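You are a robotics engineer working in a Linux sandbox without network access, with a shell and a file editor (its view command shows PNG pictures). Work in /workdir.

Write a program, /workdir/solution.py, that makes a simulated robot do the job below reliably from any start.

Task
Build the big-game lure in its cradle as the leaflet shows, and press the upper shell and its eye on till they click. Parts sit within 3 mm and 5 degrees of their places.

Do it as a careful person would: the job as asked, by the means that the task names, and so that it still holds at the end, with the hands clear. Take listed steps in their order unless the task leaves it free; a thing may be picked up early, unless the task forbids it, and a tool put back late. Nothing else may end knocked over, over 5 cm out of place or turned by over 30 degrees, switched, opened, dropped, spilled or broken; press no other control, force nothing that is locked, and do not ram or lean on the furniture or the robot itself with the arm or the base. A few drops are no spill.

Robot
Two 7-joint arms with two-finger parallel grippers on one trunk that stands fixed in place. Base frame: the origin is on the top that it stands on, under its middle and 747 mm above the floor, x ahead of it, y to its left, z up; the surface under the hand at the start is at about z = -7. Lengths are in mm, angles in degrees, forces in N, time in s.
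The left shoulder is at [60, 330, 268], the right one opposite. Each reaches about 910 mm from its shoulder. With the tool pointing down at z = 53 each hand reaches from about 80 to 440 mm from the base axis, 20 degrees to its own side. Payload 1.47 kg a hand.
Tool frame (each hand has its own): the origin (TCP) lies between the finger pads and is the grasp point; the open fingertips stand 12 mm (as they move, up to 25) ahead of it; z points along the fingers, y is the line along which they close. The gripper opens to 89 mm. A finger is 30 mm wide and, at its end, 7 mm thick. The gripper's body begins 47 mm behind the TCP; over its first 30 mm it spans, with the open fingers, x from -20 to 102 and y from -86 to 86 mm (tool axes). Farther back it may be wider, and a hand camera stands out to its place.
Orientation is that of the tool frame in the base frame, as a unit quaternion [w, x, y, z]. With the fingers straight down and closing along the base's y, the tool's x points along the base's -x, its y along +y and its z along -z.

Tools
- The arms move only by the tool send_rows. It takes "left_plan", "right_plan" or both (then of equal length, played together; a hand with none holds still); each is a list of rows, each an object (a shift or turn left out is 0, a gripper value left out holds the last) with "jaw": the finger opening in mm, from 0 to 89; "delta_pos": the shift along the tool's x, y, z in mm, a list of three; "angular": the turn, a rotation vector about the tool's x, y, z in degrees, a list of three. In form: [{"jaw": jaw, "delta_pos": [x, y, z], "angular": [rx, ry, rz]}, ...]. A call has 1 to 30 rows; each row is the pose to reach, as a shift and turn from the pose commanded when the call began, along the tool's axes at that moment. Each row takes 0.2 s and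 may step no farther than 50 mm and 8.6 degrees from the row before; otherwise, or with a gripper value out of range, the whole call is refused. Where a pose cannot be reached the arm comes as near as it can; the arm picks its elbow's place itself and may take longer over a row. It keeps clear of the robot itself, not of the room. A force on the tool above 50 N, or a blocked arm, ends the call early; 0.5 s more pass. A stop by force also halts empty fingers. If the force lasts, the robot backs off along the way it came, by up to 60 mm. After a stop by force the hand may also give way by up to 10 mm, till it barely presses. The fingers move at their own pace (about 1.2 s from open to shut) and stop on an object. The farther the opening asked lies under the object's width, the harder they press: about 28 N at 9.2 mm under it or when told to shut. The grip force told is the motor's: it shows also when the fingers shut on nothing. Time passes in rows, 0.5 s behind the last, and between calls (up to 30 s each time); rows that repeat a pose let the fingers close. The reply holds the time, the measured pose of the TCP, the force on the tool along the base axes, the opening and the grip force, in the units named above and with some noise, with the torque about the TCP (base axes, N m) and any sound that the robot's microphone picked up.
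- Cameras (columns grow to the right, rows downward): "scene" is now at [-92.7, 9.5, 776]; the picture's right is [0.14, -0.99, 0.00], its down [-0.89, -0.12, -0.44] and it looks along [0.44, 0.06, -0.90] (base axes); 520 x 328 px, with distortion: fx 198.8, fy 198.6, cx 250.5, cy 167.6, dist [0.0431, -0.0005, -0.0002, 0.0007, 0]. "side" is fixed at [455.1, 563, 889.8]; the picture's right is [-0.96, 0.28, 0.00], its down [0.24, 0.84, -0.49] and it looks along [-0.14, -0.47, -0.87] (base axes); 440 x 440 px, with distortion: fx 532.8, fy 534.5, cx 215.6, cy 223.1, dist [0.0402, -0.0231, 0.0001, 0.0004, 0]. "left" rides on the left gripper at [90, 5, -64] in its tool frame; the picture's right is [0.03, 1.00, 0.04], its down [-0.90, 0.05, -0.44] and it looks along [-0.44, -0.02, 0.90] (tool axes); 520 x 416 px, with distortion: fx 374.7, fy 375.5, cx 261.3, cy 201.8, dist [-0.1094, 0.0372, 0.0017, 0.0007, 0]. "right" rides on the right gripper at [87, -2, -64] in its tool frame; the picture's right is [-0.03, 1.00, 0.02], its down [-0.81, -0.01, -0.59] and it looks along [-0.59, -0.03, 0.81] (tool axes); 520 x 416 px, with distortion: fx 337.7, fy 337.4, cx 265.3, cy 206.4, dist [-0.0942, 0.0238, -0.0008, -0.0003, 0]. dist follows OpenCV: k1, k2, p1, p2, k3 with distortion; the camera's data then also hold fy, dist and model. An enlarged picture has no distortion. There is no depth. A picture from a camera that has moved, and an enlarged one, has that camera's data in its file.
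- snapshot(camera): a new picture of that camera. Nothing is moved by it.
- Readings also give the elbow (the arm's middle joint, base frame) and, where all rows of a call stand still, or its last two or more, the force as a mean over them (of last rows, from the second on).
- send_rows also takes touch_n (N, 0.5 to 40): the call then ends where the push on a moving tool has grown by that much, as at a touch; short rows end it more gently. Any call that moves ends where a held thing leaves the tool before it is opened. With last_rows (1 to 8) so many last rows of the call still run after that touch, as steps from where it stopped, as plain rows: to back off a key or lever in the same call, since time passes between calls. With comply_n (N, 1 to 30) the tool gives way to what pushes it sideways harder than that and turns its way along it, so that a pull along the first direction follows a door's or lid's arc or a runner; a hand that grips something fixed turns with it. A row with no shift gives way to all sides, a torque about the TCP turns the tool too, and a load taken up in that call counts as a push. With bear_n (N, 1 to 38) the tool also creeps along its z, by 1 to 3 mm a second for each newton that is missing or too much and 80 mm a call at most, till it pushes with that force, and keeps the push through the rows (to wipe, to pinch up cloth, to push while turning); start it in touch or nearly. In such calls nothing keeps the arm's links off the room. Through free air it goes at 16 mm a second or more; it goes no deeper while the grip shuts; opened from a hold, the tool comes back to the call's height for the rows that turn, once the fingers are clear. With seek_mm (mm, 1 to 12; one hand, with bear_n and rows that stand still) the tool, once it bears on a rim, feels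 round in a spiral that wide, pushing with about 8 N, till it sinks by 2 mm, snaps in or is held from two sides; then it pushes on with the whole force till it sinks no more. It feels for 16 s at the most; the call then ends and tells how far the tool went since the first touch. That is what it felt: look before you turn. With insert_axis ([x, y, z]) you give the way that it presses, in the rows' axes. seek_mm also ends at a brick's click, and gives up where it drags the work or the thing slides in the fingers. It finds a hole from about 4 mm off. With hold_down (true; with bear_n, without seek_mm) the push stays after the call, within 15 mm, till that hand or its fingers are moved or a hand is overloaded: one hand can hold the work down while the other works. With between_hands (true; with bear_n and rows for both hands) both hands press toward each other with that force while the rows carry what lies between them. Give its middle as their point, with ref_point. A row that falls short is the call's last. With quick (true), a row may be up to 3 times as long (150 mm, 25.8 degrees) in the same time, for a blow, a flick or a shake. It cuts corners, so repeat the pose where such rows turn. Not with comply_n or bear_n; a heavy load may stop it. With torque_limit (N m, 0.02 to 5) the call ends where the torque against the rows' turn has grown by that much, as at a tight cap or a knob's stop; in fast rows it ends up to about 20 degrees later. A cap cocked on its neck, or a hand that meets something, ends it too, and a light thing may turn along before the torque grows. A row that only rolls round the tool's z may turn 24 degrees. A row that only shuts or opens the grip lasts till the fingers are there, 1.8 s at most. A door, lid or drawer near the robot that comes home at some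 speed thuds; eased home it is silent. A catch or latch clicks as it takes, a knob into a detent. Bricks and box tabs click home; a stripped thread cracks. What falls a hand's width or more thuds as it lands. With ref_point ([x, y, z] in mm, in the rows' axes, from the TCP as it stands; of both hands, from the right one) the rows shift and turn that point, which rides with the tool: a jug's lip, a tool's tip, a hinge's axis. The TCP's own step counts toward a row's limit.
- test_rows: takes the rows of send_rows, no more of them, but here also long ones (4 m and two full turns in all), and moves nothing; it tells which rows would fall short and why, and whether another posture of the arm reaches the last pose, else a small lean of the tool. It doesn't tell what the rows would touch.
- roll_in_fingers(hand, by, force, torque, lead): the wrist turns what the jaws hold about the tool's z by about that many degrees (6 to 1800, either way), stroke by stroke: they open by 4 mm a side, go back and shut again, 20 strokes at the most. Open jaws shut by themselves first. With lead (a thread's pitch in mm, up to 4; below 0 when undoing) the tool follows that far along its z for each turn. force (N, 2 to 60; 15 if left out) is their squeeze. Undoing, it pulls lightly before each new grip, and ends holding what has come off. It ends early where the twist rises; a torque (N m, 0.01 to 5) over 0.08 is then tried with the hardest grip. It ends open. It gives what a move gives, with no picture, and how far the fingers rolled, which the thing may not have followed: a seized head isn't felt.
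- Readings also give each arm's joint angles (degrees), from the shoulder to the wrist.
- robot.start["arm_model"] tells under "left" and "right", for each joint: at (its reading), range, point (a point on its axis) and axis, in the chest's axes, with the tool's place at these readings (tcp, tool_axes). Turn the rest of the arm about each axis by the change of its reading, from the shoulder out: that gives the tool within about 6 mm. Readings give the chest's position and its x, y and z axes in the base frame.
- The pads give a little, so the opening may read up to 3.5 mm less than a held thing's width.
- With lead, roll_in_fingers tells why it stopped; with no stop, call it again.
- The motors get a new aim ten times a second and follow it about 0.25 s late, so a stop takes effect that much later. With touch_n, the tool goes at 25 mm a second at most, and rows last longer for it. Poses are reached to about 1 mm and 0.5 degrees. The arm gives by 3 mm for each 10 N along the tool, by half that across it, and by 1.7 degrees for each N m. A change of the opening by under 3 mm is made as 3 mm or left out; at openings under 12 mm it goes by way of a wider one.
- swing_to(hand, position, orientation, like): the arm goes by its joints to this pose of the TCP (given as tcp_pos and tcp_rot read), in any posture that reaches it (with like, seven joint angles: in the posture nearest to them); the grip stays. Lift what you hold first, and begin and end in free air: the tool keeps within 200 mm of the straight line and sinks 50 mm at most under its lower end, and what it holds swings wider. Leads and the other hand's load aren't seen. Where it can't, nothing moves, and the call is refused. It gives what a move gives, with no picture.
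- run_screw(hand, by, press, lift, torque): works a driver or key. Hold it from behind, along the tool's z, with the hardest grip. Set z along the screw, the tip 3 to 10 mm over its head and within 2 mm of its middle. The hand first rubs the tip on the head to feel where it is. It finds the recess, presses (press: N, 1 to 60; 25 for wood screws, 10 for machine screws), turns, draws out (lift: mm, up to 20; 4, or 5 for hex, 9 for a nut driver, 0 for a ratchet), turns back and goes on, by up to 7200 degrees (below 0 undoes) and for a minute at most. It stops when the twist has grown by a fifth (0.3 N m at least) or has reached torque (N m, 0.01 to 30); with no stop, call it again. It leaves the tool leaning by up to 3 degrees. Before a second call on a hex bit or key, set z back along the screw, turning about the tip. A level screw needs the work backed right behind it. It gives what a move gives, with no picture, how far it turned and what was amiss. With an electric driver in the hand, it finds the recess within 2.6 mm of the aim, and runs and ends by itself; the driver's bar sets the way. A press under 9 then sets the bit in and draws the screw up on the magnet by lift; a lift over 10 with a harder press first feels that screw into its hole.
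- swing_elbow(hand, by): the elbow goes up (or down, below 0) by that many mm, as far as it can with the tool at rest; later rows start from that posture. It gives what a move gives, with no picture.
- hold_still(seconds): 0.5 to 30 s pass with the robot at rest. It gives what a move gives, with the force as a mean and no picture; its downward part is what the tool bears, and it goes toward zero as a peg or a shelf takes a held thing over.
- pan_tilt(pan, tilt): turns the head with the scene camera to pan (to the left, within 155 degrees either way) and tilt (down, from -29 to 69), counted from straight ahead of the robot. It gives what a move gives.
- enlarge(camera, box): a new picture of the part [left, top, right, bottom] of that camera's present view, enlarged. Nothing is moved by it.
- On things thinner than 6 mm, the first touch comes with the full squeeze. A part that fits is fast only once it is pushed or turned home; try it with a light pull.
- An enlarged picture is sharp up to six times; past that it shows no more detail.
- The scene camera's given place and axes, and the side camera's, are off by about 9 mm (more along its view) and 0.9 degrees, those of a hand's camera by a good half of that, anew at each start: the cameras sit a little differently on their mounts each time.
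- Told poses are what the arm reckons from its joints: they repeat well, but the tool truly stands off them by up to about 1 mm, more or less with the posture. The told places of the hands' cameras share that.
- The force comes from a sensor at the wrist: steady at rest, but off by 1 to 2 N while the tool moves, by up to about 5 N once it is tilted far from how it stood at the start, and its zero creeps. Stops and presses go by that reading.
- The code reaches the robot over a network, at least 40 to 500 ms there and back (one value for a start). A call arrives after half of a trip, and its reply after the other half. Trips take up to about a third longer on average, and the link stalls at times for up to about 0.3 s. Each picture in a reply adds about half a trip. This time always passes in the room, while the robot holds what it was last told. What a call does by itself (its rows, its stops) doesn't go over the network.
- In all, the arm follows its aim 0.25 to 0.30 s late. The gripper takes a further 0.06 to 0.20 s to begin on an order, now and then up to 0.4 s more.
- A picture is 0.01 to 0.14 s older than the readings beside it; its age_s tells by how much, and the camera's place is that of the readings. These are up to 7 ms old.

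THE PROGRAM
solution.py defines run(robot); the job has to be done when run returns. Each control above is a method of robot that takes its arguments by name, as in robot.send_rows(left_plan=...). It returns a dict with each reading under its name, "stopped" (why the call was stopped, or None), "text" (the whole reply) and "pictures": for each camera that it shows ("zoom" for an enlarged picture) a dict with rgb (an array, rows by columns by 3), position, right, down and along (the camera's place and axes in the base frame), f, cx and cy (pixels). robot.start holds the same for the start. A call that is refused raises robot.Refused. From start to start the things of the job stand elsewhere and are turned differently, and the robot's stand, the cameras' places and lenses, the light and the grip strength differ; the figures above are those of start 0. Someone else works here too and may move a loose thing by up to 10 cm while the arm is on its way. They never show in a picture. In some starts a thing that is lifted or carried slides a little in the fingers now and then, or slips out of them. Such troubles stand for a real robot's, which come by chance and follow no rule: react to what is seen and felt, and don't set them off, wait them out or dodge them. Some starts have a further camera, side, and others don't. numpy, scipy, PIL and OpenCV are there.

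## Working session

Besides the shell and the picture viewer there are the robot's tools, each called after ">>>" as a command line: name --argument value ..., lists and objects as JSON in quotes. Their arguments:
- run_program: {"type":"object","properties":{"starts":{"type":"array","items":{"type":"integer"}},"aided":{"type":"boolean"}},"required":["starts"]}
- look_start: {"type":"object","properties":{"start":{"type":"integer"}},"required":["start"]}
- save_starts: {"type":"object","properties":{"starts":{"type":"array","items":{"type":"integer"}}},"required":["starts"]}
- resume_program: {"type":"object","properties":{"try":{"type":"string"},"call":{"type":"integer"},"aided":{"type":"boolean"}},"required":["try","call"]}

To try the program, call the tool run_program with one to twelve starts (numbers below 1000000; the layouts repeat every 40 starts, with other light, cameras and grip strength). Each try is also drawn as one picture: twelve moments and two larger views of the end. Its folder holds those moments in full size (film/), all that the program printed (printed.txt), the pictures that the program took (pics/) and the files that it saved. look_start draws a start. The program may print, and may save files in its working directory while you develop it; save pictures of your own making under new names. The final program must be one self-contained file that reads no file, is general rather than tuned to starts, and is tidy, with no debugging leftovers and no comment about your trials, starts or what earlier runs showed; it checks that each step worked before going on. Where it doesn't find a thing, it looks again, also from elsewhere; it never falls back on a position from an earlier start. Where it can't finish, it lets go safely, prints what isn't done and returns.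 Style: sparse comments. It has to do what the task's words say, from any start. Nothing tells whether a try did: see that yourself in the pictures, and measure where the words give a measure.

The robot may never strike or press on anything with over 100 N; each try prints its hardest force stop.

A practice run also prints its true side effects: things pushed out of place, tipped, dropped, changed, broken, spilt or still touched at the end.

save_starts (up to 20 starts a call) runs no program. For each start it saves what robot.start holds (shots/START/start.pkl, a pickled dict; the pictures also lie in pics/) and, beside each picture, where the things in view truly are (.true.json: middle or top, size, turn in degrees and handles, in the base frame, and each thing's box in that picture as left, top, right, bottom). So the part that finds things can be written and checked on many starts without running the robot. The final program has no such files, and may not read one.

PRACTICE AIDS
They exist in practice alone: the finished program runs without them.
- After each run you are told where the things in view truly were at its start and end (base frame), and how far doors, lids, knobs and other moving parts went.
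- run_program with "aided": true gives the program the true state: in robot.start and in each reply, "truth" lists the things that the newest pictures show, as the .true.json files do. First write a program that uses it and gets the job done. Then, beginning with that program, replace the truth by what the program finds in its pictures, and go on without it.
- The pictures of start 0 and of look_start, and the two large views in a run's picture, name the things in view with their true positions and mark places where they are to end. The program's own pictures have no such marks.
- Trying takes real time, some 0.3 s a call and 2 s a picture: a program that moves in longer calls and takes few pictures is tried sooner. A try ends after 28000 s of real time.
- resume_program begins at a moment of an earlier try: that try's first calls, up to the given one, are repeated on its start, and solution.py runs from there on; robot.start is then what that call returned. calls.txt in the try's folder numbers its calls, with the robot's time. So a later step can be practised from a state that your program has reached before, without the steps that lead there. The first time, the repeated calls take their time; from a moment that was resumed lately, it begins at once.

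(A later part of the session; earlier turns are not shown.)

>>> run_program --starts '[127,164,185,179,202,215,229]' --aided true

```text
start 127: the program ran to its end; ended at 1626 s after 1135 calls; force stops 0; side effects: none; picture: runs/023_start127/film.png
truly, at the start (base frame, mm): lure cradle middle [282.0, -155.0, 16.0], turned -22.0 degrees; lower lure shell middle [210.0, 175.0, 22.0], turned -75.0 degrees; brass weight middle [506.0, -508.0, 23.0], turned 160.0 degrees; brass weight middle [428.0, -527.0, 23.0], turned -93.0 degrees; brass weight middle [334.0, -350.0, 23.0], turned -102.0 degrees; lure rattle middle [496.0, -438.0, 23.0], turned 128.0 degrees; lure rattle middle [366.0, -434.0, 23.0], turned -165.0 degrees; hook hanger middle [319.0, -416.0, 12.0], turned 12.0 degrees; hook hanger middle [458.0, -355.0, 21.0], turned 119.0 degrees; hook hanger middle [440.0, -473.0, 21.0], turned -109.0 degrees; diving lip middle [464.0, -456.0, 26.0], turned -82.0 degrees; upper lure shell middle [329.0, 193.0, 20.0], turned 141.0 degrees; lure eye middle [377.0, -526.0, 22.0], turned -72.0 degrees; lure leaflet middle [595.0, -74.0, 132.0], turned -74.0 degrees; lure fittings board middle [409.0, -431.0, 10.0], turned -72.0 degrees; folded orange t-shirt middle [267.0, -730.0, 31.0], turned -75.0 degrees
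truly, at the end (base frame, mm): lure cradle middle [210.0, -202.0, 16.0], turned -24.0 degrees; lower lure shell middle [215.0, -194.0, 33.0], turned -25.0 degrees; brass weight middle [187.0, -193.0, 36.0], turned 56.0 degrees; brass weight middle [208.0, -205.0, 36.0], turned 55.0 degrees; brass weight middle [166.0, -179.0, 36.0], turned -36.0 degrees; lure rattle middle [234.0, -189.0, 36.0], turned -178.0 degrees; lure rattle middle [261.0, -204.0, 36.0], turned 151.0 degrees; hook hanger middle [121.0, -150.0, 35.0], turned 154.0 degrees; hook hanger middle [310.0, -239.0, 35.0], turned -25.0 degrees; hook hanger middle [231.0, -230.0, 35.0], turned -117.0 degrees; diving lip middle [279.0, -254.0, 37.0], turned -75.0 degrees; upper lure shell middle [215.0, -194.0, 48.0], turned -25.0 degrees; lure eye middle [291.0, -227.0, 59.0], turned -103.0 degrees; lure fittings board middle [409.0, -431.0, 10.0], turned -72.0 degrees; folded orange t-shirt middle [267.0, -730.0, 31.0], turned -75.0 degrees; folded orange t-shirt middle [275.0, -724.0, 9.0], turned -78.0 degrees
Trying again: DROP weight f0.5.
Trying again: the weight is not where it was.
Trying again: DROP rattle f0.8.
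Trying again: DROP hanger f0.0.
Trying again: DROP lip f0.4.
Trying again: DROP eye f0.9.
The lure is built.

start 164: the program ran to its end; ended at 1150 s after 797 calls; force stops 0; side effects: none; picture: runs/023_start164/film.png
truly, at the start (base frame, mm): lure cradle middle [266.0, -196.0, 15.0], turned 105.0 degrees; lower lure shell middle [164.0, 161.0, 19.0], turned 126.0 degrees; brass weight middle [425.0, -451.0, 20.0], turned -44.0 degrees; brass weight middle [309.0, -407.0, 20.0], turned -106.0 degrees; brass weight middle [311.0, -368.0, 20.0], turned -100.0 degrees; lure rattle middle [395.0, -356.0, 20.0], turned 33.0 degrees; lure rattle middle [350.0, -392.0, 23.0], turned 167.0 degrees; hook hanger middle [436.0, -526.0, 19.0], turned 9.0 degrees; hook hanger middle [375.0, -454.0, 19.0], turned -168.0 degrees; diving lip middle [408.0, -515.0, 24.0], turned -85.0 degrees; upper lure shell middle [319.0, 118.0, 18.0], turned 96.0 degrees; lure eye middle [324.0, -542.0, 18.0], turned -79.0 degrees; lure leaflet middle [581.0, -129.0, 131.0], turned -85.0 degrees; lure fittings board middle [359.0, -455.0, 7.0], turned -79.0 degrees; orange t-shirt middle [463.0, -728.0, 30.0], its own corners (two of the hem, then the upper outer ends) [[479.0, -805.0, -1.0], [459.0, -735.0, -1.0], [552.0, -664.0, -1.0], [395.0, -793.0, -1.0]], the middle of its top edge [472.0, -642.0, 3.0], 21% lying open; lure body board middle [265.0, 112.0, 2.0], turned -84.0 degrees
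truly, at the end (base frame, mm): lure cradle middle [266.0, -196.0, 15.0], turned 105.0 degrees; lower lure shell middle [257.0, -198.0, 32.0], turned 106.0 degrees; brass weight middle [276.0, -221.0, 36.0], turned 72.0 degrees; brass weight middle [279.0, -247.0, 36.0], turned -67.0 degrees; brass weight middle [271.0, -196.0, 36.0], turned -46.0 degrees; lure rattle middle [234.0, -156.0, 36.0], turned 19.0 degrees; lure rattle middle [241.0, -187.0, 36.0], turned -175.0 degrees; hook hanger middle [274.0, -163.0, 35.0], turned 14.0 degrees; hook hanger middle [228.0, -94.0, 35.0], turned 106.0 degrees; hook hanger middle [287.0, -301.0, 35.0], turned -73.0 degrees; diving lip middle [261.0, -108.0, 37.0], turned 55.0 degrees; upper lure shell middle [257.0, -198.0, 49.0], turned 106.0 degrees; lure eye middle [231.0, -117.0, 59.0], turned 14.0 degrees; lure fittings board middle [359.0, -455.0, 7.0], turned -79.0 degrees; folded orange t-shirt middle [188.0, -758.0, 29.0], turned -80.0 degrees; folded orange t-shirt middle [198.0, -752.0, 8.0], turned -83.0 degrees
Trying again: DROP weight f0.8.
Trying again: the part slipped out of the fingers.
Trying again: DROP rattle f0.6.
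Trying again: DROP hanger f0.6.
Trying again: DROP lip f0.6.
Trying again: DROP eye f0.3.
The lure is built.

start 185: the program ran to its end; ended at 1204 s after 601 calls; force stops 0; side effects: none; picture: runs/023_start185/film.png
truly, at the start (base frame, mm): lure cradle middle [254.0, -244.0, 8.0], turned -97.0 degrees; lower lure shell middle [336.0, 63.0, 13.0], turned -84.0 degrees; brass weight middle [322.0, -500.0, -2.0], turned 76.0 degrees; brass weight middle [270.0, -423.0, 5.0], turned -110.0 degrees; brass weight middle [210.0, -476.0, 13.0], turned -82.0 degrees; lure rattle middle [308.0, -444.0, 13.0], turned 71.0 degrees; lure rattle middle [224.0, -452.0, 16.0], turned 108.0 degrees; hook hanger middle [207.0, -622.0, 12.0], turned -43.0 degrees; hook hanger middle [229.0, -509.0, 12.0], turned 119.0 degrees; hook hanger middle [133.0, -535.0, 12.0], turned 84.0 degrees; diving lip middle [279.0, -581.0, 17.0], turned -110.0 degrees; upper lure shell middle [243.0, 96.0, 10.0], turned -101.0 degrees; lure eye middle [142.0, -601.0, 11.0], turned -100.0 degrees; folded orange t-shirt middle [-23.0, -767.0, 22.0], turned -96.0 degrees; folded orange t-shirt middle [-13.0, -764.0, 1.0], turned -98.0 degrees; orange t-shirt middle [249.0, -812.0, 23.0], its own corners (two of the hem, then the upper outer ends) [[244.0, -891.0, -8.0], [244.0, -818.0, -8.0], [353.0, -774.0, -8.0], [166.0, -857.0, -8.0]], the middle of its top edge [281.0, -731.0, -4.0], 21% lying open
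truly, at the end (base frame, mm): lure cradle middle [254.0, -244.0, 8.0], turned -97.0 degrees; lower lure shell middle [264.0, -244.0, 26.0], turned -96.0 degrees; brass weight middle [256.0, -215.0, 29.0], turned -118.0 degrees; brass weight middle [234.0, -398.0, -2.0], turned 100.0 degrees; brass weight middle [263.0, -190.0, 29.0], turned 170.0 degrees; lure rattle middle [308.0, -444.0, 13.0], turned 71.0 degrees; lure rattle middle [224.0, -452.0, 16.0], turned 108.0 degrees; hook hanger middle [207.0, -622.0, 12.0], turned -43.0 degrees; hook hanger middle [229.0, -509.0, 12.0], turned 119.0 degrees; hook hanger middle [133.0, -535.0, 12.0], turned 84.0 degrees; diving lip middle [279.0, -581.0, 17.0], turned -110.0 degrees; upper lure shell middle [243.0, 96.0, 10.0], turned -101.0 degrees; lure eye middle [142.0, -601.0, 11.0], turned -100.0 degrees; lure fittings board middle [212.0, -530.0, 0.0], turned -100.0 degrees; lure body board middle [282.0, 82.0, -5.0], turned -101.0 degrees; orange t-shirt middle [249.0, -812.0, 23.0], its own corners (two of the hem, then the upper outer ends) [[244.0, -891.0, -8.0], [244.0, -818.0, -8.0], [353.0, -774.0, -8.0], [166.0, -857.0, -8.0]], the middle of its top edge [281.0, -731.0, -4.0], 21% lying open
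Trying again: DROP weight f0.2.
Trying again: there is no way to take the weight.
Trying again: there is no way to take the weight.
Trying again: there is no way to take the weight.
Trying again: there is no way to take the weight.
Trying again: there is no way to take the weight.
Trying again: there is no way to take the weight.
Trying again: the weight is not where it was.
Trying again: there is no way to take the weight.
Trying again: there is no way to take the weight.
Trying again: there is no way to take the weight.
Trying again: there is no way to take the weight.
Giving up: there is no way to take the weight.
Not done: weight at -2 mm, rattle at 14 mm, rattle at 44 mm, hanger at 91 mm, hanger at 28 mm, hanger at -91 mm, lip, upper shell, eye.

start 179: the program ran to its end; ended at 1643 s after 1259 calls; force stops 0; side effects: lure bib was dropped, not set down; picture: runs/023_start179/film.png
truly, at the start (base frame, mm): lure cradle middle [257.0, -191.0, 9.0], turned 40.0 degrees; lower lure shell middle [354.0, 152.0, 16.0], turned 98.0 degrees; brass weight middle [286.0, -359.0, 7.0], turned -159.0 degrees; brass weight middle [223.0, -386.0, 15.0], turned -20.0 degrees; brass weight middle [191.0, -533.0, 7.0], turned 53.0 degrees; lure rattle middle [357.0, -420.0, 15.0], turned -87.0 degrees; lure rattle middle [322.0, -413.0, 15.0], turned 62.0 degrees; hook hanger middle [329.0, -365.0, 14.0], turned 95.0 degrees; hook hanger middle [264.0, -503.0, 14.0], turned 137.0 degrees; hook hanger middle [255.0, -416.0, 14.0], turned -91.0 degrees; diving lip middle [359.0, -516.0, 19.0], turned -72.0 degrees; upper lure shell middle [193.0, 136.0, 13.0], turned -167.0 degrees; lure eye middle [234.0, -555.0, 14.0], turned -90.0 degrees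; lure leaflet middle [556.0, -62.0, 127.0], turned -89.0 degrees; folded orange t-shirt middle [66.0, -728.0, 25.0], turned -91.0 degrees; folded orange t-shirt middle [76.0, -724.0, 4.0], turned -94.0 degrees
truly, at the end (base frame, mm): lure cradle middle [257.0, -191.0, 9.0], turned 40.0 degrees; lower lure shell middle [253.0, -185.0, 25.0], turned 40.0 degrees; brass weight middle [221.0, -221.0, 28.0], turned 134.0 degrees; brass weight middle [240.0, -208.0, 28.0], turned 31.0 degrees; brass weight middle [259.0, -195.0, 28.0], turned 32.0 degrees; lure rattle middle [279.0, -152.0, 28.0], turned -34.0 degrees; lure rattle middle [256.0, -168.0, 28.0], turned 152.0 degrees; hook hanger middle [326.0, -124.0, 27.0], turned 40.0 degrees; hook hanger middle [288.0, -186.0, 27.0], turned -51.0 degrees; hook hanger middle [176.0, -250.0, 26.0], turned -137.0 degrees; diving lip middle [126.0, -260.0, 7.0], turned -148.0 degrees; upper lure shell middle [193.0, 136.0, 13.0], turned -167.0 degrees; lure eye middle [234.0, -555.0, 14.0], turned -90.0 degrees; lure fittings board middle [288.0, -472.0, 4.0], turned -90.0 degrees; lure body board middle [298.0, 132.0, -1.0], turned -76.0 degrees; orange t-shirt middle [341.0, -752.0, 26.0], its own corners (two of the hem, then the upper outer ends) [[343.0, -831.0, -4.0], [337.0, -759.0, -4.0], [442.0, -707.0, -5.0], [262.0, -804.0, -5.0]], the middle of its top edge [367.0, -670.0, -1.0], 21% lying open
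Trying again: DROP weight f0.0.
Trying again: DROP rattle f0.0.
Trying again: DROP hanger f1.0.
Trying again: DROP lip f0.1.
Trying again: the part slipped out of the fingers.
Trying again: the lip does not go in.
Trying again: the lip is not where it was.
Trying again: the part slipped out of the fingers.
Giving up: no lip is to be seen.
Not done: lip, upper shell, eye.

start 202: the program ran to its end; ended at 2029 s after 1222 calls; force stops 0; side effects: none; picture: runs/023_start202/film.png
truly, at the start (base frame, mm): lure cradle middle [278.0, 3.0, 12.0], turned -102.0 degrees; lower lure shell middle [241.0, 323.0, 18.0], turned 99.0 degrees; brass weight middle [206.0, -177.0, 19.0], turned -58.0 degrees; brass weight middle [293.0, -200.0, 19.0], turned 12.0 degrees; brass weight middle [265.0, -197.0, 19.0], turned -142.0 degrees; lure rattle middle [199.0, -228.0, 19.0], turned -66.0 degrees; lure rattle middle [251.0, -384.0, 19.0], turned -149.0 degrees; hook hanger middle [269.0, -302.0, 17.0], turned 66.0 degrees; hook hanger middle [321.0, -376.0, 17.0], turned -94.0 degrees; hook hanger middle [215.0, -371.0, 17.0], turned 23.0 degrees; diving lip middle [300.0, -351.0, 22.0], turned -100.0 degrees; upper lure shell middle [387.0, 385.0, 14.0], turned 109.0 degrees; lure eye middle [186.0, -361.0, 18.0], turned -100.0 degrees; lure leaflet middle [567.0, 61.0, 130.0], turned -101.0 degrees; orange t-shirt middle [287.0, -575.0, 29.0], its own corners (two of the hem, then the upper outer ends) [[285.0, -655.0, -2.0], [282.0, -582.0, -2.0], [389.0, -535.0, -2.0], [205.0, -623.0, -2.0]], the middle of its top edge [316.0, -494.0, 2.0], 21% lying open; lure fittings board middle [255.0, -287.0, 7.0], turned -100.0 degrees
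truly, at the end (base frame, mm): lure cradle middle [279.0, 3.0, 12.0], turned -102.0 degrees; lower lure shell middle [287.0, 1.0, 28.0], turned -102.0 degrees; brass weight middle [276.0, 5.0, 31.0], turned -47.0 degrees; brass weight middle [282.0, 27.0, 31.0], turned 156.0 degrees; brass weight middle [290.0, 49.0, 31.0], turned -116.0 degrees; lure rattle middle [287.0, -42.0, 31.0], turned -28.0 degrees; lure rattle middle [295.0, -15.0, 31.0], turned 115.0 degrees; hook hanger middle [267.0, -93.0, 30.0], turned -102.0 degrees; hook hanger middle [307.0, 95.0, 30.0], turned 79.0 degrees; hook hanger middle [259.0, -21.0, 30.0], turned 169.0 degrees; diving lip middle [248.0, -69.0, 32.0], turned -152.0 degrees; upper lure shell middle [287.0, 1.0, 42.0], turned -102.0 degrees; lure eye middle [274.0, -74.0, 52.0], turned 114.0 degrees; orange t-shirt middle [287.0, -575.0, 29.0], its own corners (two of the hem, then the upper outer ends) [[285.0, -655.0, -2.0], [282.0, -582.0, -2.0], [389.0, -535.0, -2.0], [205.0, -623.0, -2.0]], the middle of its top edge [316.0, -494.0, 2.0], 21% lying open; lure body board middle [307.0, 326.0, 2.0], turned -75.0 degrees; lure fittings board middle [255.0, -287.0, 7.0], turned -100.0 degrees
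Trying again: DROP weight f0.2.
Trying again: the fingers missed the rattle.
Trying again: DROP rattle f0.6.
Trying again: DROP hanger f0.6.
Trying again: DROP lip f0.7.
Trying again: the lip does not go in.
Trying again: the lip does not go in.
Trying again: DROP eye f0.0.
Trying again: there is no way to take the eye.
Trying again: the left arm finds no place to look from.
Trying again: the eye is not where it was.
The lure is built.

start 215: the program ran to its end; ended at 2132 s after 1254 calls; force stops 0; side effects: none; picture: runs/023_start215/film.png
truly, at the start (base frame, mm): lure cradle middle [277.0, 14.0, 14.0], turned -24.0 degrees; lower lure shell middle [390.0, 358.0, 20.0], turned -138.0 degrees; brass weight middle [350.0, -224.0, 21.0], turned 151.0 degrees; brass weight middle [297.0, -373.0, 21.0], turned -176.0 degrees; brass weight middle [398.0, -335.0, 21.0], turned -4.0 degrees; lure rattle middle [395.0, -163.0, 11.0], turned 24.0 degrees; lure rattle middle [319.0, -160.0, 11.0], turned -103.0 degrees; hook hanger middle [282.0, -198.0, 19.0], turned 8.0 degrees; hook hanger middle [316.0, -286.0, 19.0], turned 29.0 degrees; hook hanger middle [291.0, -316.0, 19.0], turned -174.0 degrees; diving lip middle [362.0, -307.0, 25.0], turned -92.0 degrees; upper lure shell middle [276.0, 371.0, 18.0], turned 55.0 degrees; lure eye middle [266.0, -368.0, 19.0], turned -80.0 degrees; lure leaflet middle [560.0, 0.0, 130.0], turned -92.0 degrees; orange t-shirt middle [366.0, -551.0, 29.0], its own corners (two of the hem, then the upper outer ends) [[368.0, -630.0, -2.0], [361.0, -558.0, -2.0], [466.0, -505.0, -2.0], [288.0, -604.0, -2.0]], the middle of its top edge [391.0, -468.0, 2.0], 21% lying open; lure fittings board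 middle [310.0, -278.0, 7.0], turned -80.0 degrees
truly, at the end (base frame, mm): lure cradle middle [277.0, 14.0, 14.0], turned -24.0 degrees; lower lure shell middle [281.0, 22.0, 32.0], turned -24.0 degrees; brass weight middle [230.0, 37.0, 35.0], turned -155.0 degrees; brass weight middle [251.0, 23.0, 35.0], turned -25.0 degrees; brass weight middle [274.0, 11.0, 35.0], turned 30.0 degrees; lure rattle middle [329.0, 13.0, 35.0], turned -73.0 degrees; lure rattle middle [300.0, 28.0, 35.0], turned -85.0 degrees; hook hanger middle [183.0, 66.0, 34.0], turned 155.0 degrees; hook hanger middle [380.0, -23.0, 34.0], turned -24.0 degrees; hook hanger middle [298.0, -14.0, 34.0], turned -113.0 degrees; diving lip middle [348.0, -39.0, 36.0], turned -76.0 degrees; upper lure shell middle [281.0, 22.0, 48.0], turned -24.0 degrees; lure eye middle [360.0, -11.0, 59.0], turned -39.0 degrees; lure body board middle [321.0, 355.0, 2.0], turned -120.0 degrees; orange t-shirt middle [366.0, -551.0, 29.0], its own corners (two of the hem, then the upper outer ends) [[368.0, -630.0, -2.0], [361.0, -558.0, -2.0], [466.0, -505.0, -2.0], [288.0, -604.0, -2.0]], the middle of its top edge [391.0, -468.0, 2.0], 21% lying open; lure fittings board middle [312.0, -278.0, 7.0], turned -80.0 degrees
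Trying again: DROP weight f0.1.
Trying again: DROP rattle f0.6.
Trying again: the fingers missed the rattle.
Trying again: DROP hanger f0.0.
Trying again: the part slipped out of the fingers.
Trying again: the fingers met something above the hanger.
Trying again: there is no way to take the hanger.
Trying again: the fingers missed the hanger.
Trying again: the part slipped out of the fingers.
Trying again: DROP lip f0.9.
Trying again: the part slipped out of the fingers.
Trying again: DROP eye f0.5.
The lure is built.

start 229: the program ran to its end; ended at 1797 s after 1224 calls; force stops 0; side effects: none; picture: runs/023_start229/film.png
truly, at the start (base frame, mm): lure cradle middle [330.0, 30.0, 13.0], turned -89.0 degrees; lower lure shell middle [222.0, 339.0, 19.0], turned 97.0 degrees; brass weight middle [365.0, -334.0, 19.0], turned 20.0 degrees; brass weight middle [431.0, -247.0, 19.0], turned 81.0 degrees; brass weight middle [412.0, -352.0, 11.0], turned -114.0 degrees; lure rattle middle [379.0, -161.0, 22.0], turned -164.0 degrees; lure rattle middle [421.0, -155.0, 11.0], turned 96.0 degrees; hook hanger middle [339.0, -157.0, 18.0], turned -131.0 degrees; hook hanger middle [305.0, -220.0, 18.0], turned 29.0 degrees; hook hanger middle [253.0, -238.0, 18.0], turned 175.0 degrees; diving lip middle [399.0, -292.0, 22.0], turned -77.0 degrees; upper lure shell middle [308.0, 329.0, 17.0], turned 112.0 degrees; lure eye middle [305.0, -335.0, 18.0], turned 95.0 degrees; orange t-shirt middle [435.0, -523.0, 30.0], its own corners (two of the hem, then the upper outer ends) [[447.0, -601.0, 0.0], [432.0, -530.0, 0.0], [529.0, -465.0, 0.0], [364.0, -584.0, 0.0]], the middle of its top edge [450.0, -438.0, 4.0], 21% lying open;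 lure leaflet middle [564.0, 123.0, 131.0], turned -81.0 degrees; lure fittings board middle [345.0, -242.0, 8.0], turned -78.0 degrees
truly, at the end (base frame, mm): lure cradle middle [330.0, 30.0, 13.0], turned -89.0 degrees; lower lure shell middle [338.0, 29.0, 29.0], turned -89.0 degrees; brass weight middle [326.0, 30.0, 32.0], turned -31.0 degrees; brass weight middle [330.0, 75.0, 32.0], turned 114.0 degrees; brass weight middle [328.0, 52.0, 32.0], turned -22.0 degrees; lure rattle middle [348.0, -12.0, 32.0], turned 134.0 degrees; lure rattle middle [349.0, 16.0, 32.0], turned 63.0 degrees; hook hanger middle [339.0, -65.0, 31.0], turned -89.0 degrees; hook hanger middle [336.0, 122.0, 31.0], turned 91.0 degrees; hook hanger middle [315.0, 2.0, 31.0], turned -178.0 degrees; diving lip middle [316.0, -46.0, 33.0], turned -139.0 degrees; upper lure shell middle [338.0, 29.0, 43.0], turned -89.0 degrees; lure eye middle [342.0, -45.0, 52.0], turned -177.0 degrees; folded orange t-shirt middle [159.0, -535.0, 30.0], turned -84.0 degrees; lure body board middle [288.0, 332.0, 3.0], turned -80.0 degrees; folded orange t-shirt middle [169.0, -530.0, 9.0], turned -86.0 degrees
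Trying again: DROP weight f0.1.
Trying again: DROP rattle f0.2.
Trying again: DROP hanger f0.7.
Trying again: the part slipped out of the fingers.
Trying again: DROP lip f0.7.
Trying again: the hanger at 91 mm does not sit in its place.
Trying again: DROP eye f0.0.
The lure is built.
```

```bash
cd /workdir && ls && ls runs | tail -12 && grep " wall " runs/023_*/log.txt | cut -c1-200; grep -c "blocked\|leant" runs/023_*/log.txt; wc -l src/*.py; cat build.sh
```

```text
bak
build.sh
mont.py
off
pics
runs
shots
solution.py
src
start0
sub.py
tab.py
tab2.py
v
022_start113
022_start123
022_start127
022_start144
022_start158
023_start127
023_start164
023_start179
023_start185
023_start202
023_start215
023_start229
runs/023_start127/log.txt:19 wall [  -0.24    0.97    0.   -477.18] [ 2.  4.  6.  8. 10.]
runs/023_start164/log.txt:23 wall [  -0.16    0.99    0.   -452.22] [26. 28. 30. 32. 34. 36.]
runs/023_start179/log.txt:20 wall [   0.06    1.      0.   -501.39] [42. 44. 46. 48. 50. 52.]
runs/023_start185/log.txt:27 wall [   0.12    0.99    0.   -471.37] [24. 26. 28. 30. 32. 34.]
runs/023_start202/log.txt:28 wall [   0.07    1.      0.   -687.19] []
runs/023_start215/log.txt:22 wall [   0.04    1.      0.   -702.82] []
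runs/023_start229/log.txt:22 wall [  -0.09    1.      0.   -672.49] []
runs/023_start127/log.txt:0
runs/023_start164/log.txt:0
runs/023_start179/log.txt:0
runs/023_start185/log.txt:0
runs/023_start202/log.txt:0
runs/023_start215/log.txt:0
runs/023_start229/log.txt:0
   325 src/a_geo.py
   472 src/b_vision.py
   206 src/c_arm.py
   108 src/d_1room.py
   121 src/d_2grips.py
   363 src/d_3job.py
   508 src/d_4job.py
    47 src/dev.py
    26 src/e1.py
    57 src/e2.py
    26 src/e3.py
    64 src/x0.py
    20 src/x1.py
    20 src/x2.py
  2363 total
#!/bin/bash
cd /workdir; cat src/a_geo.py src/b_vision.py src/c_arm.py src/d_*.py "$@" > solution.py; python3 -c "import ast;ast.parse(open('solution.py').read())"
```

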